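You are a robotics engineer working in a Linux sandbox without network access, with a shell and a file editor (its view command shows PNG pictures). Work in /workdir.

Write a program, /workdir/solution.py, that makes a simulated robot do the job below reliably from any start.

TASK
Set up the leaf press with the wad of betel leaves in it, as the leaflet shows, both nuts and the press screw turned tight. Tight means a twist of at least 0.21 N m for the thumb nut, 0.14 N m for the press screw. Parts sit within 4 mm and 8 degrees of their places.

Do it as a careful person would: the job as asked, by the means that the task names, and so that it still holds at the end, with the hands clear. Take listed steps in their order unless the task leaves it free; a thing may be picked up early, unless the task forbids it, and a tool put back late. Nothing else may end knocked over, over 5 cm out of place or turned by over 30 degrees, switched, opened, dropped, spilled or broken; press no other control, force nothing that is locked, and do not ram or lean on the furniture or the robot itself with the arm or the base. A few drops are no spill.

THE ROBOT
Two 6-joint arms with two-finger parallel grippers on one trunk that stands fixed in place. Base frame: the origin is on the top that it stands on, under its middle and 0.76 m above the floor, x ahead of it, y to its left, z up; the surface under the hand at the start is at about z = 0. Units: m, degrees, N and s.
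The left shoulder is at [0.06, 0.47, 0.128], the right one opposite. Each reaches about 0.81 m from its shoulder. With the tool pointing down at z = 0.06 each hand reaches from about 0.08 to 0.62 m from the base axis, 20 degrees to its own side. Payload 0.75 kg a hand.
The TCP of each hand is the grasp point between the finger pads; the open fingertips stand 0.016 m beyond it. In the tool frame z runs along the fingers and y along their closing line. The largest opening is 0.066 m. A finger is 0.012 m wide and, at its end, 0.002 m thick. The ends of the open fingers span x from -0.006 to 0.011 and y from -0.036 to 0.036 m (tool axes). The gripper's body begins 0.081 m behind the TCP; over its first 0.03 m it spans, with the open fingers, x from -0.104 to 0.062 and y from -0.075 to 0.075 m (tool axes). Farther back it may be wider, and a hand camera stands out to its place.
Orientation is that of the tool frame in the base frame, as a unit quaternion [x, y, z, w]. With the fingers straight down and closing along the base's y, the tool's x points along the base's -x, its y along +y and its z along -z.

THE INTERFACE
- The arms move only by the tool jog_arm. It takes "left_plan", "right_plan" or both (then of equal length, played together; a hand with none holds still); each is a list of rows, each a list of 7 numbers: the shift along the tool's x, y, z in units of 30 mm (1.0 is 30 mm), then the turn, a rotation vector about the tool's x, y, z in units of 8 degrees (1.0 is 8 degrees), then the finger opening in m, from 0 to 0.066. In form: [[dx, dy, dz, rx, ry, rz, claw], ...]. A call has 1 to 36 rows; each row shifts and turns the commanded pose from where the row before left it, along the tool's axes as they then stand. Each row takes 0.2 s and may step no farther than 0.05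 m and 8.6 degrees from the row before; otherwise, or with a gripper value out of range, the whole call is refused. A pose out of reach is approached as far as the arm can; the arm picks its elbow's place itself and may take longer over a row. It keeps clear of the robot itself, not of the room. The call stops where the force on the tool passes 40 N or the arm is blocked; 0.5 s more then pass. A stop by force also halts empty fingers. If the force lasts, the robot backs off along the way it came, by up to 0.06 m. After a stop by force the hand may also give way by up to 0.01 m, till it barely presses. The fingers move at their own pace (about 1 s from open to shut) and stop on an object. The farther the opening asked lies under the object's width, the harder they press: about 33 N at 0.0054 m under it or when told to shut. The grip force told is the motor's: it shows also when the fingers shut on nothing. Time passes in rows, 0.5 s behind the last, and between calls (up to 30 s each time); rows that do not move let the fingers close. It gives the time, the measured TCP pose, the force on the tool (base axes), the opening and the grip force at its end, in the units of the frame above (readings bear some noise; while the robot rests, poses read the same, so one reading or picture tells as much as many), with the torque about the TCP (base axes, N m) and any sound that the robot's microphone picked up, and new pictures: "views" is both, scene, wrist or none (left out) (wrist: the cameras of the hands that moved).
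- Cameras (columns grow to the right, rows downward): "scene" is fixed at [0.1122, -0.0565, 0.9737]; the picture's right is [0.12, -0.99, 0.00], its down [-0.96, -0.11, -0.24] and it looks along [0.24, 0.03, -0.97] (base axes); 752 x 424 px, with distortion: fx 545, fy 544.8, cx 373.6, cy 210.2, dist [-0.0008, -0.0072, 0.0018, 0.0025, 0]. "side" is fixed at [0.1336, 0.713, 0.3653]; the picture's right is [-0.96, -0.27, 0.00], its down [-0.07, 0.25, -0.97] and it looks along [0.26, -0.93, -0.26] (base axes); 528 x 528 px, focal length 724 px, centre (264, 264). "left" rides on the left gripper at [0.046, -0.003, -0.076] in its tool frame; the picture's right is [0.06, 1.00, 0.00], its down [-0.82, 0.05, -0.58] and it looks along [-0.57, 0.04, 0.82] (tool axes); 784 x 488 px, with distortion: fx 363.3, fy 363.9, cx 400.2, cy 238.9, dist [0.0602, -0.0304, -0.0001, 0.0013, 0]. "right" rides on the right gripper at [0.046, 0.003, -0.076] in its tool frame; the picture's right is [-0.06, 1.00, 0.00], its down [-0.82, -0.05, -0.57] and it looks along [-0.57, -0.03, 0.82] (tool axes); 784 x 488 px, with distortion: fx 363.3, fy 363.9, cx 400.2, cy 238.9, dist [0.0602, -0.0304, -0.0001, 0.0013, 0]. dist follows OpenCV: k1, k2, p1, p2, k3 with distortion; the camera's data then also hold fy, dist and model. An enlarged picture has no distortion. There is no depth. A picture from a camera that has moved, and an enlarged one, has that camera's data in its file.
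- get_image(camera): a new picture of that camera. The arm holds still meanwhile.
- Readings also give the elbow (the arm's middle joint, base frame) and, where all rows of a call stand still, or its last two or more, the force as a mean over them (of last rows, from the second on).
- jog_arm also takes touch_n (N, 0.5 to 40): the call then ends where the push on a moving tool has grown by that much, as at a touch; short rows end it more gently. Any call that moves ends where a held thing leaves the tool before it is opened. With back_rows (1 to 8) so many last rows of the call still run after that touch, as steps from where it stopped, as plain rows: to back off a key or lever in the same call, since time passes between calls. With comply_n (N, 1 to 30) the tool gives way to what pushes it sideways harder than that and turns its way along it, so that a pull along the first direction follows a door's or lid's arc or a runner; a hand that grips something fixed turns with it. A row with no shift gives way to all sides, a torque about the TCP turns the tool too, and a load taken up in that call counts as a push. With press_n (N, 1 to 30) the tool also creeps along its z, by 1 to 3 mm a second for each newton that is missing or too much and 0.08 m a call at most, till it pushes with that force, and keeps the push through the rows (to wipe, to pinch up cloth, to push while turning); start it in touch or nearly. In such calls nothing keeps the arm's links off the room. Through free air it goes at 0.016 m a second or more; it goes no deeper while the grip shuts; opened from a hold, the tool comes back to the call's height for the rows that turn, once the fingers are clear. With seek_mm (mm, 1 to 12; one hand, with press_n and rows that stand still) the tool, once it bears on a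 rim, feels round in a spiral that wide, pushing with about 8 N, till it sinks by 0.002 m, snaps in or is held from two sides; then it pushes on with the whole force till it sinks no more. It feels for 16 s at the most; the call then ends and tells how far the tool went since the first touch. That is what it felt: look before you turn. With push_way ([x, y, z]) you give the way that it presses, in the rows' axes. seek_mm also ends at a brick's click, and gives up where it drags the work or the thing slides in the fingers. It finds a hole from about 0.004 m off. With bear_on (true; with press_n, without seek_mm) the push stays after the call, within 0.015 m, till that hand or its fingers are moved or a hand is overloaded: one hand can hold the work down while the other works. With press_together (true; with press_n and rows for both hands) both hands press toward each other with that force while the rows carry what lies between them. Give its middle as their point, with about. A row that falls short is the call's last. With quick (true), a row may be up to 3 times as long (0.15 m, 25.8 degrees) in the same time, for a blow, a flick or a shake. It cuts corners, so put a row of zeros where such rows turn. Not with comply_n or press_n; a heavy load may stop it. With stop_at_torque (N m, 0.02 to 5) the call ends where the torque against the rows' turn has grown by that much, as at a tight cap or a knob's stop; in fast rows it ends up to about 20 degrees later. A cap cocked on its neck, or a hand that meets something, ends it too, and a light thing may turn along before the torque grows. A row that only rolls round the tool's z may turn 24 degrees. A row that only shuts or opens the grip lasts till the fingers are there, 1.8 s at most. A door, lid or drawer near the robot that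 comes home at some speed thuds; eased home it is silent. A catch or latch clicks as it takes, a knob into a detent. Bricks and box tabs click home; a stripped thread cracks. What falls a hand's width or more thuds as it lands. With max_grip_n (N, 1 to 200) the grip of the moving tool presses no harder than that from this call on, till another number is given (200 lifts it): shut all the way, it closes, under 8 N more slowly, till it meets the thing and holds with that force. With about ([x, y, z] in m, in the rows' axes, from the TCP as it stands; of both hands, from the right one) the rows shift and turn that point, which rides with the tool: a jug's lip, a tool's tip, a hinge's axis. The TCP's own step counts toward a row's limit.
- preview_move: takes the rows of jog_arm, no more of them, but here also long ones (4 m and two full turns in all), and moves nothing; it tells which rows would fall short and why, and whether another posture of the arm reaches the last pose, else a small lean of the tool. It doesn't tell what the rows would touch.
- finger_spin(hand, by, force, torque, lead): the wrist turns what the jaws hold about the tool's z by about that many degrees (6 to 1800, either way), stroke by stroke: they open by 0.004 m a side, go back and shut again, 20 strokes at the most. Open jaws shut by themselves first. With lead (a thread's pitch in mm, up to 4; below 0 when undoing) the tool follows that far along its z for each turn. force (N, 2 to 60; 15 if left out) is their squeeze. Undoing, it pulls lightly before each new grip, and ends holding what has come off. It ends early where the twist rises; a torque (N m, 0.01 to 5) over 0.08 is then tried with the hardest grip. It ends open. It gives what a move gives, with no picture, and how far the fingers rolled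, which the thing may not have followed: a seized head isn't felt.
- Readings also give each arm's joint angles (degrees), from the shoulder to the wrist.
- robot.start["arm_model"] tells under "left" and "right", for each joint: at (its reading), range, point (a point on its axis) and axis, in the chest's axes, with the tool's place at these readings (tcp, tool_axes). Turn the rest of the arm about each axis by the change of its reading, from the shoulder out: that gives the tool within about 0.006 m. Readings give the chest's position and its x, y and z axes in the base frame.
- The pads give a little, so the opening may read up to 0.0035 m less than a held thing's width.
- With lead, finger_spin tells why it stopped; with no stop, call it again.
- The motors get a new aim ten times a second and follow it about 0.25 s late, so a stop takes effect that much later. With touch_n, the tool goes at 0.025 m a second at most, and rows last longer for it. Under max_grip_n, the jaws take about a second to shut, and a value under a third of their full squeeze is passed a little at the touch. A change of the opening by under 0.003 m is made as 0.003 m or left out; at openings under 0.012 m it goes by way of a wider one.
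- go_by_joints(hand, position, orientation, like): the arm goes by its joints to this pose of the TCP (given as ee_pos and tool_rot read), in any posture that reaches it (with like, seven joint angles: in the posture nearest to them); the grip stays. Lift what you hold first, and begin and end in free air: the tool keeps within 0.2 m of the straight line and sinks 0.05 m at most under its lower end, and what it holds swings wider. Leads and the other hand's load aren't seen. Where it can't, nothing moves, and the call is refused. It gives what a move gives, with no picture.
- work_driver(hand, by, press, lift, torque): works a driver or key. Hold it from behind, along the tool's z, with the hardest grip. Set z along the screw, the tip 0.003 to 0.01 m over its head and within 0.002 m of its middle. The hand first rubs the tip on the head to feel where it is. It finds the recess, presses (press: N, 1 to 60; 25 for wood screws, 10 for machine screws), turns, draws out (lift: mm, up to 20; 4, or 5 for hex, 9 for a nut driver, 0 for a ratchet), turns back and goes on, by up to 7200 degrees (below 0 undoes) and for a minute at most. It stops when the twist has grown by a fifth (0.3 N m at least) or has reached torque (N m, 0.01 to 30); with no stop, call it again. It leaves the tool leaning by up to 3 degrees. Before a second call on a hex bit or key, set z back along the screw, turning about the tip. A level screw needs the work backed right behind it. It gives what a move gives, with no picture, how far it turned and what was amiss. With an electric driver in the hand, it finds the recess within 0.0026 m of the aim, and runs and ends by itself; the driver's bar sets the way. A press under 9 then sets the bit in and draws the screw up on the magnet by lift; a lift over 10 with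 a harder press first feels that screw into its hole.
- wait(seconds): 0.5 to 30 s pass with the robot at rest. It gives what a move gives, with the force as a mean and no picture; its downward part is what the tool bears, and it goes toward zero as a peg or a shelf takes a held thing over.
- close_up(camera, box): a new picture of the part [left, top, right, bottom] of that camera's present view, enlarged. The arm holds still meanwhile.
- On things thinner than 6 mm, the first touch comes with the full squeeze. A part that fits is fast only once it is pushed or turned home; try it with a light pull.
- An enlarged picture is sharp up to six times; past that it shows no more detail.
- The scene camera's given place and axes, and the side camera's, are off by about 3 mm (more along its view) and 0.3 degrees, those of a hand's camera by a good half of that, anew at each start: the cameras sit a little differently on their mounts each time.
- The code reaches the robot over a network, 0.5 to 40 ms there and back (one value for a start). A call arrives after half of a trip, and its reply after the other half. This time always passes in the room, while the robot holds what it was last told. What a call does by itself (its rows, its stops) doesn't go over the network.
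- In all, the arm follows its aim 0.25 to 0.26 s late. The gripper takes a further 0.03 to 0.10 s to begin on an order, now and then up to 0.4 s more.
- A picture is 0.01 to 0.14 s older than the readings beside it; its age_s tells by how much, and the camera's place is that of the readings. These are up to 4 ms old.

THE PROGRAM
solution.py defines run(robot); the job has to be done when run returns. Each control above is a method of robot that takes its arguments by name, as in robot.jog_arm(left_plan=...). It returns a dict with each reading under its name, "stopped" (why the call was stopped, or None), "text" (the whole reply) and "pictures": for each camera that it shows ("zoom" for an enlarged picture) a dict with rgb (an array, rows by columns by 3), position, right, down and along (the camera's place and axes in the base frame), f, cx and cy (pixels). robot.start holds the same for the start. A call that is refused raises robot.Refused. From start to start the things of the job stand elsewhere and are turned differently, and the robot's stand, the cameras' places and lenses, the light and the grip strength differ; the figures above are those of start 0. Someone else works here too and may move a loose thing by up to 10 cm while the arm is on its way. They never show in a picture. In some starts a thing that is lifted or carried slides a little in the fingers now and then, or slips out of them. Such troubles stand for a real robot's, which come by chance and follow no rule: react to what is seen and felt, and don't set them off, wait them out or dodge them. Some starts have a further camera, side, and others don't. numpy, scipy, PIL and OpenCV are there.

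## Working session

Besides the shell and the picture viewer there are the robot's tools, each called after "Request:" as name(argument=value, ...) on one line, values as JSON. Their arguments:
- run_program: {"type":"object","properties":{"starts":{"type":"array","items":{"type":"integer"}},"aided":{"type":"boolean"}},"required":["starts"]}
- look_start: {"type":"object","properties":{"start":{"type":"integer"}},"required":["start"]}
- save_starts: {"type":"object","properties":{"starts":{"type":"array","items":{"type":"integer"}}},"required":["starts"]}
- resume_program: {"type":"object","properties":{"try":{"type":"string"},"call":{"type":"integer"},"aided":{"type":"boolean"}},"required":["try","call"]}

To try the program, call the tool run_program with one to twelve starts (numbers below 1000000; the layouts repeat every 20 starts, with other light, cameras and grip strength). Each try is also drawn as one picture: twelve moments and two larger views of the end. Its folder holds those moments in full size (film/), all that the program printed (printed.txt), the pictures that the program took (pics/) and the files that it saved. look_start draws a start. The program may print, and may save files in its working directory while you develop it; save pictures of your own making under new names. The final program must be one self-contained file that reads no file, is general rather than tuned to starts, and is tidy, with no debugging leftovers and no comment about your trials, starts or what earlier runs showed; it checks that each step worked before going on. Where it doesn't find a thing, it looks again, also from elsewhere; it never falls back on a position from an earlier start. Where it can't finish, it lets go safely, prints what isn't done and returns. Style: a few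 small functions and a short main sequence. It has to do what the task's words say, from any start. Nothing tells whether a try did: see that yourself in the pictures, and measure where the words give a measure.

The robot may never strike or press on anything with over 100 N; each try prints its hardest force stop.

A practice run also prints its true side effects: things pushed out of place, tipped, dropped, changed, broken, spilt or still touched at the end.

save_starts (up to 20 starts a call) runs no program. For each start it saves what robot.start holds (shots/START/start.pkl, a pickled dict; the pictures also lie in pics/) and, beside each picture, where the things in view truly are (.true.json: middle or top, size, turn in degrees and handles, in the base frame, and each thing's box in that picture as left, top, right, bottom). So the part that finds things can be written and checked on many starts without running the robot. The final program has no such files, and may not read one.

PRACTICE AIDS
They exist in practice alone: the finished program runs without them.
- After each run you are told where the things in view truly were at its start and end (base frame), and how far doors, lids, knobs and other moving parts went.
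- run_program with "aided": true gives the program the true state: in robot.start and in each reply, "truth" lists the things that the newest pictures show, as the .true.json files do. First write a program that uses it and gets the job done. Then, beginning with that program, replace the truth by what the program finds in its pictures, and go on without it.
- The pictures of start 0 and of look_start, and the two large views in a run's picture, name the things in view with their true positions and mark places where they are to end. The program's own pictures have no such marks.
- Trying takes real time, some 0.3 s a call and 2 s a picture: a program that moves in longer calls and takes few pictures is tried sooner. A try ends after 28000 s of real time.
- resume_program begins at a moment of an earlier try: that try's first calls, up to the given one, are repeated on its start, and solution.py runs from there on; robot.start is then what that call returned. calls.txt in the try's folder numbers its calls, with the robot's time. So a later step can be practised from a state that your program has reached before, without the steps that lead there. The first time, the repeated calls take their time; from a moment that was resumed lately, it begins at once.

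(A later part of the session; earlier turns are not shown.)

```bash
cd /workdir && cat src/g_arm.py src/h_plan.py
```

```text
DOWN = np.diag([-1.0, 1.0, -1.0])
OPEN = 0.066
SAG = np.radians([0, -0.3, 0.1, 0, 0, 0])
FRICTION = np.radians([0.22, 0.6, 0.55, 0.15, 0.25, 0.25])
SLACK = np.radians([0.035, 0.08, 0.1, 0.08, 0.1, 0.2])
PACE = 1 / np.radians([3.5, 3, 5, 7, 7, 8])


class Trouble(Exception):
    pass


class Arm:
    """One arm. Poses are true ones in the cloth's frame; the joints' own errors are learnt from the hand's pictures."""

    def __init__(self, robot, side):
        self.robot, self.side = robot, side
        chest = pose(np.array(robot.start["chest axes"], float).T, robot.start["chest position"])
        self.told = self.true = Linkage(apply(chest, robot.start["arm_model"][side]["point"][1]))
        self.doubt = np.diag(np.square([0.02, 0.02, 0.02, 0.06, 0.06, 0.04, 0.01, 0.008, 0.004, 0.006, 0.006, 0.001, 0.001, 0.002]))
        self.claw, self.lead, self.held, self.placed = OPEN, SAG, None, False
        self.take(robot.start)
        self.aim, self.seen_at = self.read, self.q
        self.lens = View(robot.start["pictures"][side])
        self.eye = self.calibrate(self.lens)

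    def take(self, reply):
        get = lambda key: reply[f"{self.side}_{key}"]
        self.read = pose(Rotation.from_quat(get("tool_rot")).as_matrix(), get("ee_pos"))
        self.q, self.width, self.reply = self.told.solve(self.read), get("grip_width"), reply
        self.force = np.array(get("ft_force"))
        return reply

    @property
    def tool(self):
        return self.true.forward(self.q)

    def calibrate(self, view):
        """The camera's pose on the hand, from the fingers in its picture."""
        view.T = inv(self.read) @ view.told
        fingers = Fingers(self.width)
        tries = [fit(fingers, pose(p=(x, y, 0)), [view], [0.002] * 3 + [0.003] * 3, (0.001, 0.0005, 0.0003, 0.0002), about=np.eye(4))
                 for x in (-0.003, 0, 0.003) for y in (-0.002, 0, 0.002)]
        return inv(max(tries, key=lambda t: t[1])[0]) @ view.T

    def look(self, cloth):
        """A picture of the hand's camera, placed by the cloth in it; the arm learns where it truly is."""
        view = View(self.robot.get_image(camera=self.side)["pictures"][self.side], self.lens.white)
        fingers = Fingers(self.width)
        for piece in fingers.both(Fingers.WEDGE) + fingers.both(Fingers.ROOT):
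            view.cover(piece, 3, self.eye)
        clear = view.free.copy()
        if self.held:
            for piece in self.held.shape.pieces:
                view.cover(apply(self.held.in_hand, piece), 8, self.eye)
        self.placed |= self.learn(cloth, view)
        view.free, view.T = clear, self.tool @ self.eye
        return view

    def learn(self, cloth, view):
        """Corrects the arm's errors by the cloth in the picture, unless that is too little to outweigh what is known."""
        self.doubt[:6, :6] += np.eye(6) * (0.0004 + 0.0006 * np.abs(self.q - self.seen_at).max()) ** 2
        self.seen_at, start = self.q, self.true.errors
        camera = lambda errors: Linkage(self.told.shoulder, errors).forward(self.q) @ self.eye
        J = np.array([gap(camera(start + 1e-5 * e), camera(start)) * 1e5 for e in np.eye(len(start))]).T
        expected = J @ self.doubt @ J.T
        for rough in (False, True)[int(np.trace(expected[:3, :3]) > 0.004 ** 2):]:
            found = cloth.locate(view, camera(start), rough)
            if found:
                T, noise, count = found
                weight, off = np.linalg.inv(expected + noise + np.diag([0.0001] * 3 + [0.0004] * 3) ** 2), gap(T, camera(start))
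                if count >= (25 if rough else 10) and off @ weight @ off < 40 + count:
                    gain, errors = self.doubt @ J.T @ weight, start
                    for _ in range(3):
                        errors = start + gain @ (gap(T, camera(errors)) + J @ (errors - start))
                    self.true, self.doubt = Linkage(self.told.shoulder, errors), self.doubt - gain @ J @ self.doubt
                    return True
        return False

    def rows_to(self, aim):
        move = gap(aim, self.aim)
        n = 1 + int(max(np.linalg.norm(move[:3]) / 0.048, np.degrees(np.linalg.norm(move[3:])) / 8.4))
        rows = []
        for i in range(n):
            R = rot(move[3:] * i / n) @ self.aim[:3, :3]
            rows.append([*(R.T @ move[:3] / n / 0.03), *(np.degrees(R.T @ move[3:]) / n / 8), self.claw])
        self.aim = aim
        return rows

    def still(self, n):
        return [[0] * 6 + [self.claw]] * n

    def play(self, rows, **options):
        """Runs the rows; trouble where the robot stopped them without being asked to, or the part has left the fingers."""
        for i in range(0, len(rows), 36):
            plan = [[float(v) for v in row] for row in rows[i:i + 36]]
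            stopped = self.take(self.robot.jog_arm(**{self.side + "_plan": plan}, **options))["stopped"]
            if stopped:
                self.aim, self.lead = self.read, np.zeros(6)
            if self.held and (self.width < 0.004 or "left the tool" in str(stopped)):
                self.held, lost = None, self.held
                raise Trouble(f"the {lost.kind} left the fingers")
            if stopped and "press_n" not in options:
                raise Trouble(stopped)

    def follow(self, path, rest=1):
        """Goes through these joint angles, each joint's aim leading it by what its friction holds back.
        What is still missing at the end is put down to the aim, so that the next move makes it up."""
        at, rows = self.q, []
        for q in path:
            moves = abs(q - at) > SLACK
            self.lead = np.where(moves, SAG + FRICTION * np.sign(q - at), self.lead)
            at = np.where(moves, q, at)
            rows += self.rows_to(self.told.forward(at + self.lead))
        self.play(rows + self.still(rest))
        self.aim = self.told.forward(self.q + self.lead)

    def go(self, goal, step=0.01):
        """Goes straight to goal, or as far as the arm stretches."""
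        start = self.tool
        move = gap(goal, start)
        n = 1 + int(max(np.linalg.norm(move[:3]) / step, np.linalg.norm(move[3:]) / (8 * step)))
        self.follow(np.clip([self.true.solve(nudge(start, move * i / n)) for i in range(1, n + 1)], *Linkage.LIMITS))

    def ease(self, goal, way=-UP, point=(0, 0, 0.02), within=1, push=4.5, steer=0.6):
        """Feels its way in small steps till the point of the tool is at its place in goal, sideways within that much,
        or till the hand bears on something. Gives how much of the way is left."""
        free, left = self.force[2], np.inf
        for _ in range(25):
            miss, before = gap(goal @ pose(p=point), self.tool @ pose(p=point)), left
            left = miss[:3] @ way
            aside = miss[:3] - way * left
            if self.force[2] > free + push or (left < 0.0008 and np.linalg.norm(aside) < within):
                break
            if before - left > 0.001:
                free = (free + self.force[2]) / 2
            turn = steer * miss[3:]
            shift = way * np.clip(0.7 * left, 0.0015, 0.006) * (left > 0.0008) + steer * aside - np.cross(turn, self.tool[:3, :3] @ point)
            self.play(self.rows_to(nudge(self.aim, np.r_[shift, turn])))
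        return left

    def seek(self):
        """Presses down lightly and feels round for the hole."""
        self.play(self.still(4), press_n=6, seek_mm=4, push_way=[float(v) for v in -self.tool[2, :3]])

    def relax(self):
        """Takes the push off whatever the hand touches."""
        self.lead = SAG
        self.play(self.rows_to(self.told.forward(self.q + self.lead)))

    def fingers(self, opening, force=None):
        self.claw = float(np.clip(opening, 0, OPEN))
        self.play(self.still(4), **({"max_grip_n": force} if force else {}))

    @property
    def parking(self):
        return downward(0, (0.25, self.told.shoulder[1], 0.27))

    def cloud(self):
        hand = hand_points(max(self.claw, self.width))
        return np.vstack([hand, apply(self.held.in_hand, self.held.shape.points)]) if self.held else hand

    def strain(self, T):
        """How awkward a pose is for the arm; infinite out of reach."""
        spare = np.degrees(self.true.spare(self.true.solve(T)))
        if (spare < (2, 1, 9, 3, 1, 3)).any():
            return np.inf
        return (np.clip(1 - spare / (20, 10, 35, 20, 12, 25), 0, 1) ** 2).sum() * 2 + 1 + T[2, 2]

    def travel(self, goal, room):
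        """Goes to goal by the shortest of some ways that keeps well clear of everything."""
        cloud, start, end = self.cloud(), self.q, self.true.solve(goal)
        raised = lambda q, a: np.clip(q + np.radians(a) * np.array([0, -1, 0.3, 0, 0.7 * np.cos(q[3]), 0]), *Linkage.LIMITS)
        rng = np.random.default_rng(0)
        ways = [[start, raised(start, a), raised(end, b), end] for a in (0, 5, 10, 18, 28) for b in (0, 5, 10, 18, 28)]
        ways += [[start, raised(start, a), raised((start + end) / 2 + rng.normal(0, 0.3, 6), 20), raised(end, a), end] for a in (0, 5, 12) * 20]
        length = lambda way: np.linalg.norm(np.diff(way, axis=0)[:, :3], axis=1).sum()
        least, best = 25, None
        for way in sorted(ways, key=length):
            path, cost = joint_line(way), length(way)
            for q in np.vstack([np.linspace(a, b, 4)[1:] for a, b in zip([start, *path], path)]):
                if cost > least:
                    break
                cost += room.risk(apply(self.true.forward(q), cloud))
            if cost < least:
                least, best = cost, path
        if best is None:
            raise Trouble(f"the {self.side} arm finds no clear way")
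        self.follow(best, 2)


def joint_line(way):
    """Joint angles through these corners, a row's worth apart."""
    return np.vstack([between(a * PACE, b * PACE, 1)[1:] / PACE for a, b in zip(way, way[1:]) if (a != b).any()] or way[-1:])


def close_up(robot, camera, view, point, radius):
    middle = view.project(np.asarray(point, float))
    half = view.K[0, 0] * radius / np.linalg.norm(view.eye - point)
    size = np.array(view.rgb.shape[1::-1])
    half = np.minimum(max(half, size[1] / 12) * size / size[1], size / 2)
    if np.any(middle < 0) or np.any(middle > size):
        return None
    middle = np.clip(middle, half, size - half)
    box = [int(v) for v in (*(middle - half), *(middle + half))]
    return View(robot.close_up(camera=camera, box=box)["pictures"]["zoom"], view.white)


def downward(yaw, p):
    """The tool pointing down; at yaw 0 its camera looks along the base's x."""
    return pose(rot(UP * yaw) @ DOWN, p)
SPINS = np.radians(np.arange(0, 360, 15))
TIPS = 0.0169
TURNING = (45, -45, 60, -60, 75, -75, 90, -90, 105, -105, 120, -120, 135, -135)
# kind: its width, the fingers' opening round it, the squeeze, and its grips:
# the height on its axis, how far the finger ends go past that, and the leans of the tool from the axis
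GRIPS = {
    "beaker": (0.058, 0.066, 15, [(0.046, 0.008, (0, 15, -15)), (0.026, 0.006, TURNING)]),
    "basket": (0.0486, 0.060, 15, [(0.043, 0.006, (0, 15, -15)), (0.018, 0.006, TURNING[6:]), (0.041, 0.005, TURNING[:6])]),
    "wad": (0.034, 0.048, 4, [(0.014, 0.002, (0, 15, -15)), (0.009, 0.004, TURNING[:8])]),
    "piston": (0.016, 0.032, 10, [(0.039, 0.008, (0, 15, -15, 30, -30)), (0.027, 0.005, TURNING)]),
    "crossbar": (0.030, 0.042, 30, [(0.0055, 0.0025, (0, 15, -15, 25, -25))]),
    "nut": (0.027, 0.039, 15, [(0.009, 0.005, (0, 20, -20, 35, -35)), (0.009, 0.004, TURNING)]),
    "screw": (0.042, 0.054, 30, [(0.054, 0.007, (0,)), (0.054, 0.006, TURNING)]),
}
THREADS = {"nut": (1.5, 0.3), "screw": (3.0, 0.2)}


def spun(T, angle):
    return T @ pose(turn_z(angle))


def lifted(T, height):
    return pose(T[:3, :3], T[:3, 3] + UP * height)


def backed(T, distance):
    return T @ pose(p=(0, 0, -distance))


class Thing:
    def __init__(self, kind):
        self.kind, self.shape = kind, SHAPES[kind]
        self.T = self.in_hand = None
        self.views, self.seated = [], False

    @property
    def points(self):
        return apply(self.T, self.shape.points)

    @property
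    def middle(self):
        return apply(self.T, self.shape.middle)

    def spins(self, T):
        """The turns about its own axis that leave the part at T as it is, the first with its y axis level."""
        if self.kind == "crossbar":
            return np.array([0, np.pi])
        return np.arctan2(T[2, 1], T[2, 0]) + (SPINS if abs(T[2, 2]) > 0.5 else SPINS[::12])


class Place:
    """A pose for a part, on a host or on the table. rim: how high over it the part first meets an edge.
    fall: how high over it the fingers have to let go."""

    def __init__(self, local, host=None, rim=0.0, fall=0.0):
        self.local, self.host, self.rim, self.fall = local, host, rim, fall

    @property
    def T(self):
        return self.host.T @ self.local if self.host else self.local


class Grasp:
    """The tool's pose T in a part's frame, and the hand's points as it opens there."""

    def __init__(self, kind, T):
        self.kind, self.T, self.hand = kind, T, hand_points(GRIPS[kind][1])
        self.rolled = abs(T[2, 1]) > 0.14

    def ends_job(self):
        """Whether the part can go to its seat in this grasp: a thread is turned about the tool's own axis."""
        lean, off = np.degrees(np.arccos(np.clip(-self.T[2, 2], -1, 1))), np.hypot(*apply(self.T, UP * 0.012)[:2])
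        return not self.rolled and (lean < 4 and off < 0.003 if self.kind in THREADS else lean < 35)


def grasps(kind):
    """The tool leans about its closing line and, to take a bar that lies askew by its edges, rolls."""
    ways = [(height, depth, lean, 0) for height, depth, leans in GRIPS[kind][3] for lean in leans]
    ways += [(0.0055, 0.0045, 0, roll) for roll in (12, -12, 20, -20, 30, -30) if kind == "crossbar"]
    return [Grasp(kind, pose(rot([np.radians(roll), 0, 0]) @ turn_y(np.radians(lean)) @ DOWN, UP * height)
                  @ pose(p=(-0.0005 if kind in THREADS and not lean else -0.003, 0, depth - TIPS))) for height, depth, lean, roll in ways]


def effort(arm, room, hand, tool, lift):
    """How hard it is to work at this tool pose, and to leave it backward or upward; infinite where it can't be done."""
    cost = arm.strain(tool)
    if cost == np.inf or arm.strain(backed(tool, 0.03)) == np.inf:
        return np.inf
    P = apply(tool, hand)
    margin = min(room.clearance(P), room.clearance(P - 0.02 * tool[:3, 2]))
    return max(cost, arm.strain(lifted(tool, lift))) + (np.inf, 2.5, 0.8, 0.2, 0)[margin] + 25 * room.trespass(P)


def best_spin(arm, grasp, room, thing, place):
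    """The effort of taking or leaving the part at this place with this grasp, and the part's easiest turn there."""
    T = lifted(place.T, place.fall + 0.006 * (grasp.rolled and place.T is not thing.T))
    tools = [(spun(T, angle) @ grasp.T, angle) for angle in thing.spins(T)]
    return min((effort(arm, room, grasp.hand, tool, place.rim + 0.02) + 0.05 * abs(arm.true.solve(tool) - arm.q).max(), angle) for tool, angle in tools)


def stands(room, kind):
    """Free level places to set a part down on, upright and lying, the roomiest first."""
    tall = cv2.distanceTransform((room.height < 0.01).astype(np.uint8), cv2.DIST_L2, 3) * room.STEP
    spots = np.array([(x, y, 0) for x in np.arange(0.1, room.far - 0.03, 0.015) for y in np.arange(room.sides[0] + 0.04, room.sides[1] - 0.04, 0.015)])
    spots = spots[np.argsort(0.15 * abs(spots[:, 1]) - np.minimum(tall[room.cells(spots)], 0.09))]
    stances = [(0, yaw) for yaw in (SPINS[:12:3] if kind == "crossbar" else SPINS[:int(kind != "screw")])]
    stances += [(LOOKS[kind][3][0], yaw) for yaw in SPINS[::3] if kind != "crossbar"]
    places = []
    for angle, yaw in stances:
        T, taken = resting(kind, angle, yaw, np.zeros(3)), []
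        P = apply(T, SHAPES[kind].points[::3])
        for spot in spots:
            if len(taken) < (4 if angle or kind == "crossbar" else 8) and all(np.linalg.norm(spot - other) > 0.08 for other in taken):
                low, high = room.ground(P * 1.15 + spot)
                if high < min(0.009, low + 0.001) and room.clearance(P + spot + UP * 0.012) == 4:
                    taken.append(spot)
                    places.append(Place(pose(T[:3, :3], T[:3, 3] + spot + UP * high)))
    return places


def route(arms, room, thing, seat, stops):
    """The first move of the easiest way for the part to its seat, straight or by some of the stops:
    the arm, its grasp, and the place to bring the part to."""
    holds = [(arm, grasp) for grasp in grasps(thing.kind) for arm in arms]
    holds += [(arm, Grasp(thing.kind, inv(thing.in_hand))) for arm in arms if arm.held]
    efforts = lambda place, final=False: [best_spin(*hold, room, thing, place)[0] if hold[1].ends_job() or not final else np.inf for hold in holds]
    if thing.T is None:
        first, level = np.r_[np.full(len(holds) - 1, np.inf), 0], thing.level
    else:
        first, level = np.array(efforts(Place(thing.T))), thing.kind != "wad" or np.ptp(room.ground(thing.points)) < 0.002
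    thing.level, places, table = level, [seat], [efforts(seat, True)]
    if not level or (first + table[0]).min() > 2:
        places += stops()
        table += [efforts(place) for place in places[1:]]
    table = np.array(table)
    if thing.T is None:
        table, last = table[:, :-1], table[:, -1]
    hops = (table[:, None] + table[None]).min(axis=2) + 2
    onward = np.r_[0, hops[1:, 0]]
    for _ in range(2):
        onward = np.minimum(onward, (hops + onward).min(axis=1))
    total = (first + (np.c_[table, last] if thing.T is None else table)) + onward[:, None]
    total[0] += 0 if level else np.inf
    if total.min() == np.inf:
        raise Trouble(f"no way to bring the {thing.kind} to its place")
    place, hold = np.unravel_index(total.argmin(), total.shape)
    return *holds[hold], places[place]


def viewpoint(arm, room, point, distance, unlike=()):
    """A clear tool pose from which the hand's camera sees the point, from another side than the views in unlike."""
    options, cloud = [], arm.cloud()
    for yaw in SPINS:
        for far, lean in ((1, 0), (1, -0.3), (1, 0.3), (1.15, 0.15), (1.3, 0), (1.3, 0.35), (1.7, 0), (1.7, 0.35), (1.7, -0.35)):
            R = turn_z(yaw) @ turn_y(-lean) @ DOWN
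            way = R @ arm.eye[:3, 2]
            T = pose(R, point - way * distance * far - R @ arm.eye[:3, 3])
            same = max([way @ unit(point - view.eye) for view in unlike], default=0)
            cost = arm.strain(T) + 2 * far + 0.2 * abs(arm.true.solve(T) - arm.q).max() + 15 * max(0, same - 0.85)
            options.append((cost, len(options), T))
    for cost, _, T in sorted(options):
        P = apply(T, cloud)
        if cost < np.inf and P[:, 2].min() > 0.068 and room.clearance(P, 0.025) == 4 and room.in_sight(apply(T, arm.eye[:3, 3]), point):
            return T
    return None
```

```bash
cd /workdir && cat exp/common.py exp/phys_job.py exp/phys2.py dev.py build.sh py mont.py tab.py t_det2.py
```

```text
import pickle,time
LOG=open('log.txt','w'); KEEP=[]
np.set_printoptions(suppress=True,precision=1,linewidth=200,floatmode='fixed',sign=' ')
def log(*a): print(*a,file=LOG,flush=True)
def fmt(T): return f"{T[:3,3]*1000} tilt {np.degrees(np.arccos(np.clip(T[2,2],-1,1))):.1f} yaw {np.degrees(np.arctan2(T[1,0],T[0,0])):.1f}"
def fg(d): return f"{d[:3]*1000}{np.degrees(d[3:])}"
def strip(o):
    if isinstance(o,View): return ('view',{k:v for k,v in o.__dict__.items() if k!='slopes'})
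    if isinstance(o,(list,tuple)): return [strip(x) for x in o]
    if isinstance(o,dict): return {k:strip(v) for k,v in o.items()}
    return o
def keep(tag,**k): KEEP.append(strip(dict(tag=tag,**k)))
def save(): pickle.dump(KEEP,open('keep.pkl','wb'))
NAMES={'leaf press frame':'frame','juice beaker':'beaker','strainer basket':'basket','betel leaf wad':'wad','piston':'piston','crossbar':'crossbar','thumb nut':'nut','press screw':'screw','strainer board':'blue board','crossbar board':'teal board'}
def truths(r,*only): return '; '.join(f"{NAMES[t['name']]} {[round(v*1000) for v in t['centre']]} y{t['yaw']:.0f} t{t.get('tilt',0):.0f}" for t in r.get('truth',[]) if t['name'] in NAMES and 'board' not in t['name'] and (not only or NAMES[t['name']] in only))
FREE=[0.01]*3+[0.3]*3
FLAT=[0.01,0.01,1e-4,1e-4,1e-4,0.1]
def park(arm):
    return downward(0,[.25,arm.true.shoulder[1],.27])
class Job:
    def __init__(s,robot):
        s.robot=robot; s.arms=[Arm(robot,'left'),Arm(robot,'right')]
        for a in s.arms: a.follow(between(a.q*PACE,a.true.solve(park(a))*PACE,1)[1:]/PACE)
        r=robot.get_image(camera='scene'); sc=View(r['pictures']['scene'])
        zs=[z for z in (close_up(robot,'scene',sc,np.array([x,y,0]),.135) for x in (.2,.42) for y in (-.22,0,.22)) if z]
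        keep('scene',views=[sc]+zs,truth=r['truth'])
        s.cloth=Cloth([sc]+zs); s.things={}
        for k in ('blue board','teal board'):
            th=s.things[k]=Thing(k); th.T,f=find_board(k,zs); log(k,fmt(th.T),round(f,2))
        for name in ('frame','crossbar','basket','beaker','piston','wad','screw','nut','nut2'):
            k=name.rstrip('2'); th=Thing(k)
            def allowed(P):
                ok=np.any([(abs(apply(inv(s.things[b].T),P)[...,:2])<(.19,.082)).all(axis=-1) for b in ('blue board','teal board')],axis=0)|(k=='frame')
                for c in [o.middle for o in s.things.values() if 'board' not in o.kind]+[apply(s.things['teal board'].T,(.075,0,0))]*(k=='nut'): ok&=np.linalg.norm(P[...,:2]-c[:2],axis=-1)>.02
                return ok
            th.T,f=max((best_fit(k,g,[v for v in zs if v.shows(g[0][:3,3],30)][:1] or [sc]) for g in guesses(k,[sc]+zs,allowed,4)),key=lambda r:r[1])
            s.things[name]=th; log(name,fmt(th.T),round(f,2))
        hide=np.zeros(s.cloth.ok.shape,np.uint8)
        for th in s.things.values():
            for v in [sc]:
                m=View.__new__(View); m.__dict__.update(v.__dict__); m.free=np.full_like(v.free,255)
                for p in th.shape.pieces: m.cover(apply(th.T,p),2)
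                hide|=(s.cloth.flat(m,m.free)<255)
        s.cloth.hide(hide>0); s.frame=s.things['frame']; s.busy=None
    def room(s,without=None): return Room(s.things,without)
    def use(s,arm):
        if s.busy not in (None,arm): s.busy.travel(park(s.busy),s.room())
        s.busy=arm
    def others(s,th): return [(o.shape,o.T) for o in s.things.values() if o is not th and o.T is not None and 'board' not in o.kind and np.linalg.norm(o.middle-th.middle)<.15]
    def look(s,arm,tag):
        b=arm.tool; v=arm.look(s.cloth); log('  look',tag,v.placed,fg(gap(arm.tool,b))); keep(tag,view=v,tool=arm.tool,things={k:t.T for k,t in s.things.items()},width=arm.width); return v
    def inspect(s,arm,th,dist=.17,n=2):
        s.use(arm); views=[]; room=s.room()
        top=th.middle.copy(); top[2]=th.points[:,2].max() if th.kind!='frame' else .07
        for i in range(n):
            T=viewpoint(arm,room,top,dist,views)
            if T is None: continue
            arm.travel(T,room); views.append(s.look(arm,'inspect '+th.kind))
        th.T,f,sight=fit(th.shape,th.T,views,FLAT if th.kind=='frame' else FREE,(.003,.0015,.0008,.0004,.0003),s.others(th))
        log('inspect',th.kind,fmt(th.T),round(f,2),round(sight,2),round(coloured(th.kind,th.T,views,s.others(th)),2)); assert f>.2; return views
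    def pick(s,arm,th,grasp,T,views):
        room=s.room(th); th.T=T
        arm.claw=grasp.opening
        arm.travel(backed(T@grasp.T,.04),s.room())
        views=views+[s.look(arm,'pre '+th.kind)]
        th.T,f,sight=fit(th.shape,th.T,views,FREE,(.001,.0005,.0003),s.others(th)); log('pre',fmt(th.T),round(f,2))
        arm.go(backed(th.T@grasp.T,.018),.001); arm.go(th.T@grasp.T,.0012,step=.006)
        log('  at grasp',fg(gap(th.T@grasp.T,arm.tool)))
        at=arm.tool
        arm.fingers(0,grasp.force); log('  shut',arm.width,arm.reply[arm.side+'_finger_force'],fg(gap(arm.tool,at)))
        assert arm.width>.01
        th.in_hand=inv(at)@th.T; arm.held=th; th.T=None
        arm.go(lifted(arm.tool,.04),.01); log('  lifted',arm.width)
    def in_hand(s,arm,v):
        th=arm.held; T0=arm.tool@th.in_hand
        T,f,sight=fit(th.shape,T0,[v],[.002]*3+[.06]*3,(.0015,.0008,.0004,.0002))
        new=inv(arm.tool)@T; log('  in hand',fg(gap(new,th.in_hand)),round(f,2),round(sight,2)); th.in_hand=new
    def put(s,arm,goal,rim,grasp,release=True):
        th=arm.held
        def tool():
            T=goal.copy(); return T@inv(th.in_hand)
        arm.travel(lifted(tool(),rim+.015),s.room())
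        for i in range(2):
            v=s.look(arm,'hover '+th.kind); s.in_hand(arm,v)
            T,f,sight=fit(s.frame.shape,s.frame.T,[v],FLAT,(.001,.0005,.0003),s.others(s.frame)+[(th.shape,arm.tool@th.in_hand)]); log('  frame here',fg(gap(T,s.frame.T)),round(f,2),round(sight,2))
            arm.go(lifted(tool(),rim+(.008 if i==0 else .004)),.0007,5,.005); log('  hover miss',fg(gap(lifted(tool(),rim+(.008 if i==0 else .004)),arm.tool)))
        seat=tool(); h=rim+.004
        end=-.012 if rim>.01 else -.006
        while h>end:
            h-=.004 if h>rim-.008 else .01
            h=max(h,end)
            arm.follow(arm.line(lifted(seat,h),.004),0,free=False) if False else s.step(arm,seat,h)
            log('  sink',round(h*1000),fg(gap(arm.tool,seat)),arm.force)
        if th.kind in('crossbar','nut','screw') and gap(arm.tool,seat)[2]>(.012 if th.kind=='crossbar' or rim>.01 else -1):
            ok=arm.play(arm.still(4),press_n=6,seek_mm=4,push_way=[float(v) for v in -arm.tool[2,:3]]); r=arm.reply
            log('  seek',r['stopped'],r.get('the right tool went since the first touch'),fg(gap(arm.tool,seat)))
        s.look(arm,'seated '+th.kind); log(truths(s.robot.get_image(camera=arm.side),'frame',th.kind))
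        if release: s.release(arm,goal,grasp)
    def step(s,arm,seat,h):
        if not hasattr(s,'seat') or s.seat is not seat: s.seat=seat; s.lead=gap(arm.aim,arm.tool)[2]
        miss=gap(seat,arm.tool); now=gap(arm.aim,arm.tool)[2]
        dz=miss[2]+h+s.lead-now
        arm.play(arm.rows_to(nudge(arm.aim,np.array([*(miss[:2]*.6),dz,0,0,0]))))
    def release(s,arm,goal,grasp):
        th=arm.held
        arm.relax(); log('  relaxed',fg(gap(arm.tool@th.in_hand,goal)))
        arm.fingers(min(grasp.opening,grasp.width+.009)); arm.held=None; th.T=goal
        arm.go(backed(arm.tool,.03),.01)
        v=s.look(arm,'put '+th.kind)
        T,f,sight=fit(th.shape,goal,[v],[.003,.003,.005,.1,.1,.1],(.002,.001,.0005,.0003),s.others(th)); log('after',fg(gap(T,goal)),round(f,2),round(sight,2))
        log('TRUTH',truths(s.robot.get_image(camera=arm.side),'frame',th.kind))
    def plan(s,th,goal,rim,arms,leans=None):
        room=s.room(th); best=(np.inf,)
        for arm in arms:
            for g in grasps(th.kind):
                if g.roll or (leans is not None and g.lean not in leans): continue
                c2,G=best_pose(arm,room,g,[spun(goal,a) for a in th.spins],rim+.015)
                if c2==np.inf: continue
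                c1,T=best_pose(arm,room,g,[spun(th.T,a) for a in th.spins],.04)
                if c1+c2<best[0]: best=(c1+c2,arm,g,T,G)
        log('plan',th.kind,best[0],best[1].side,best[2].lean,fmt(best[3]),fmt(best[4])); return best[1:]
    def move(s,arm,name,goal,rim,leans=None,release=True):
        th=s.things[name]; views=s.inspect(arm,th)
        arm,g,T,G=s.plan(th,goal,rim,[arm],leans)
        s.pick(arm,th,g,T,views); s.put(arm,G,rim,g,release); return g,G
def spin(s,arm,th,G,lead,torque,n=3,by=1500):
    for i in range(n):
        r=arm.take(s.robot.finger_spin(hand=arm.side,by=by,force=20,torque=torque,lead=lead)); t=r['text']; log('SPIN',{k:v for k,v in r.items() if k not in('text','pictures','truth') and not k.startswith(('left','right','chest'))})
        log('tool at',fg(gap(arm.tool@th.in_hand,G)),arm.width)
        r=s.robot.get_image(camera=arm.side); log(truths(r,'frame',th.kind))
        if 'twist' in t or 'torque' in t or 'nothing' in t: break
    arm.aim=arm.read; arm.claw=min(OPEN,arm.width+.004); arm.held=None; th.T=G
    arm.go(backed(arm.tool,.03),.01); s.look(arm,'spun')
def run(robot):
    try:
        s=Job(robot); L,R=s.arms
        s.inspect(R,s.frame,.24)
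        at=lambda z,x=0: s.frame.T@pose(p=(x,0,z))
        s.move(R,'crossbar',at(.117),.025)
        x=.062*np.sign(-s.frame.T[1,0])
        name=max(('nut','nut2'),key=lambda n:s.things[n].T[0,3])
        g,G=s.move(R,name,at(.141,x),.002,(0,),False)
        spin(s,R,s.things[name],G,1.5,.3)
        s.move(R,'screw',s.things['teal board'].T@pose(p=(.075,0,.010)),.024)
        g,G=s.move(R,'screw',at(.129),.003,(0,),False)
        spin(s,R,s.things['screw'],G,3,.2)
    finally: save()
import sys,pickle,json,glob,time,os
for f in sorted(glob.glob('/workdir/src/[a-y]_*.py')): exec(compile(open(f).read(),f,'exec'))
from mont import mont
np.set_printoptions(suppress=True,precision=2,linewidth=200,floatmode='fixed',sign=' ')
def draw(v,items,z=2,crop=False,txt=None):
    im=cv2.resize(v.rgb[:,:,::-1],None,fx=z,fy=z,interpolation=cv2.INTER_CUBIC)
    for sh,T in items:
        P,_=sh.edges(apply(inv(T),v.T[:3,3]),max(.0012,5/z*np.linalg.norm(T[:3,3]-v.T[:3,3])/v.K[0,0]))
        uv=(v.project(apply(T,P))+.5)*z-.5
        for p in np.round(uv).astype(int):
            if 0<=p[0]<im.shape[1]-1 and 0<=p[1]<im.shape[0]-1: im[p[1]:p[1]+2,p[0]:p[0]+2]=(255,0,255)
    if crop:
        c=(uv.min(0)+uv.max(0))/2; h=int((uv.max(0)-uv.min(0)).max()*.58)+4
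        im=cv2.getRectSubPix(im,(2*h,2*h),(float(int(c[0])+.5),float(int(c[1])+.5)))
        im=cv2.resize(im,(crop,crop),interpolation=cv2.INTER_AREA)
    if txt: cv2.putText(im,txt,(3,14),0,.45,(0,255,255),1)
    return im
def Rz(a): return rot([0,0,np.radians(a)])
def load(path):
    def un(o):
        if isinstance(o,(tuple,list)) and len(o)==2 and isinstance(o[0],str) and o[0]=='view':
            v=View.__new__(View); v.__dict__.update(o[1]); v.white=getattr(v,'white',None) if hasattr(v,'white') else grey_of(v.rgb); return v
        if isinstance(o,(list,tuple)): return [un(x) for x in o]
        if isinstance(o,dict): return {k:un(v) for k,v in o.items()}
        return o
    return un(pickle.load(open(path,'rb')))
#!/bin/bash
# usage: build.sh main.py  -> solution.py
cd /workdir; for f in src/[a-y]_*.py "$@"; do cat $f; echo; echo; done > solution.py; python3 -m py_compile solution.py
#!/bin/bash
cd /workdir; PYTHONPATH=/workdir:$PYTHONPATH exec python3 "$@"
import cv2,numpy as np,sys
def mont(files,cols,out='v/a.png',w=None,label=False):
    ims=[cv2.imread(f) if isinstance(f,str) else f for f in files]
    if w: ims=[cv2.resize(i,(w,int(i.shape[0]*w/i.shape[1])),interpolation=cv2.INTER_AREA) for i in ims]
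    H=max(i.shape[0] for i in ims);W=max(i.shape[1] for i in ims)
    rows=(len(ims)+cols-1)//cols
    M=np.zeros((rows*H,cols*W,3),np.uint8)
    for k,i in enumerate(ims):
        i=i.copy()
        if label and isinstance(files[k],str): cv2.putText(i,files[k].split('/')[-1][:-4],(4,14),0,.5,(0,255,255),1)
        M[k//cols*H:k//cols*H+i.shape[0],k%cols*W:k%cols*W+i.shape[1]]=i
    cv2.imwrite(out,M)
if __name__=='__main__':
    mont(sys.argv[3:],int(sys.argv[1]),w=int(sys.argv[2]) or None,label=True)
import json,glob,pickle,numpy as np
names=['leaf press frame','juice beaker','strainer basket','betel leaf wad','piston','crossbar','thumb nut','press screw','strainer board','crossbar board']
T={}
for s in range(20):
    th=[]
    for f in glob.glob(f'shots/{s}/pics/*.true.json'):
        for t in json.load(open(f))['things']:
            if not any(t['name']==u['name'] and t['centre']==u['centre'] for u in th): th.append(t)
    T[s]=th
if __name__=='__main__':
  for n in names:
    print('##',n)
    for s in range(20):
        print(s,'|'.join(f"{t['centre']} y{t['yaw']} t{t['tilt']} {t['foot_top_z']}" for t in T[s] if t['name']==n))
  print(set(t['name'] for s in T for t in T[s]))
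  print(set((t['name'],tuple(t['size'])) for s in T for t in T[s] if t['name'] in names))
  print(set(k for s in T for t in T[s] for k in t))
from t_det import *
ims=[]
for name,views,truth in scenes():
    if len(sys.argv)>1 and not any(a in name for a in sys.argv[1:]): continue
    w=grey_of(views[0].rgb)
    for v in views: v.white=w
    print(name)
    B=[find_board(k,views[1:])[0] for k in ('blue board','teal board')]
    for k in os.environ.get('K','').split() or LOOKS:
        t0=time.time()
        near=lambda P: np.any([(abs(apply(inv(T),P)[...,:2])<(.19,.082)).all(axis=-1) for T in B],axis=0)|(k=='frame')
        P=guesses(k,views,near,4); res=[]
        for p in P:
            vs=[v for v in views[1:] if v.shows(p[0][:3,3],30)][:1] or views[:1]
            T,s=best_fit(k,p,vs); c=apply(T,UP*SHAPES[k].points[:,2].max()/2)
            t=min((t for t in truth if NAMES.get(t['name'])==k),key=lambda t:np.linalg.norm(c-t['centre']),default=None)
            d=np.linalg.norm(c-t['centre']) if t else 1
            res.append(f"{s:.2f}"+(f"*[{d*1000:.0f}mm z{(c[2]-t['centre'][2])*1000:.0f} t{np.degrees(np.arccos(T[2,2])):.0f}/{t['tilt']}]" if d<.02 else ''))
        print('  ',k,' '.join(res),f'{time.time()-t0:.1f}s')
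```

View /workdir/start0/pics/000_scene.png

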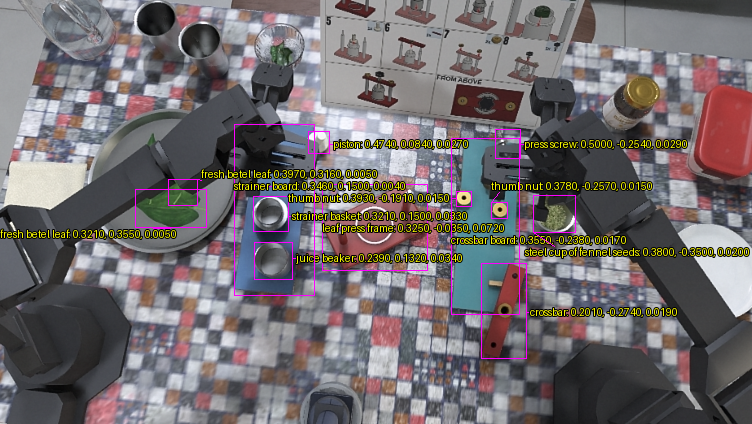

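```bash
cd /workdir && ls runs && ls runs/017_start25 runs/017_start25/pics | head -60 && cat runs/017_start25/log.txt | cut -c1-220 | tail -70
```

```text
002_start3
003_start0
003_start8
004_start0
005_start0
006_start20
006_start21
006_start22
006_start23
006_start24
006_start25
006_start26
006_start27
006_start28
006_start29
007_start23
008_start23
009_start23
010_start3
011_start3
012_start3
013_start23
014_start23
015_start23
016_start23
016_start24
016_start25
017_start25
runs/017_start25:
calls.txt
film
film.png
keep.pkl
log.txt
pics
printed.txt
solution.py

runs/017_start25/pics:
000_left.json
000_left.png
000_right.json
000_right.png
000_scene.json
000_scene.png
000_side.json
000_side.png
004_scene.json
004_scene.png
005_zoom.json
005_zoom.png
006_zoom.json
006_zoom.png
007_zoom.json
007_zoom.png
008_zoom.json
008_zoom.png
009_zoom.json
009_zoom.png
010_zoom.json
010_zoom.png
013_right.json
013_right.png
015_right.json
015_right.png
018_right.json
018_right.png
020_right.json
020_right.png
023_right.json
023_right.png
blue board [314.0 197.3  -0.0] tilt 0.0 yaw -0.1 0.63
teal board [ 315.9 -184.8   -0.0] tilt 0.0 yaw -4.8 0.63
frame [ 295.1    7.8    0.2] tilt 0.0 yaw 115.5 0.6
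crossbar [ 243.7 -207.3   15.5] tilt 3.3 yaw 175.2 0.72
basket [ 289.5  198.5    5.3] tilt 0.9 yaw 0.2 0.78
beaker [ 134.5  217.0    5.1] tilt 15.8 yaw 0.8 0.56
piston [ 449.7  161.9    3.1] tilt 0.1 yaw -0.3 0.54
wad [ 220.9  194.6    7.7] tilt 13.5 yaw 1.1 0.42
screw [ 464.7 -157.5   19.4] tilt 89.4 yaw -158.9 0.41
nut [ 204.0 -144.5    4.2] tilt 1.6 yaw 0.0 0.88
nut2 [ 321.1 -141.3    4.2] tilt 6.0 yaw 0.8 0.85
  look inspect frame True [ 8.4  3.1 -1.6][-2.0 -4.3 -1.4]
  look inspect frame True [ 0.7 -1.1 -0.6][-0.1 -0.2  0.0]
inspect frame [ 295.1    7.9    0.2] tilt 0.0 yaw 115.5 0.49 1.0 0.87
  look inspect crossbar True [ 3.9 -0.0  2.3][-0.1 -0.2 -0.2]
  look inspect crossbar True [-0.2  0.1  0.0][-0.2 -0.0  0.1]
inspect crossbar [ 244.0 -207.0   17.1] tilt 1.2 yaw 175.2 0.68 1.0 0.64
plan crossbar 0.1414984422541743 right 0 [ 244.0 -207.0   17.1] tilt 1.2 yaw -4.8 [ 295.1    7.9  117.2] tilt 0.0 yaw -64.5
  look pre crossbar True [-0.1  0.1  0.1][-0.1 -0.1 -0.1]
pre [ 244.0 -207.0   17.1] tilt 1.0 yaw -4.8 0.7
  at grasp [ 0.3  0.6  0.7][-0.2  0.1 -0.3]
  shut 0.0297 22.0 [ 0.5 -0.4  0.7][-0.0 -0.2  0.2]
```

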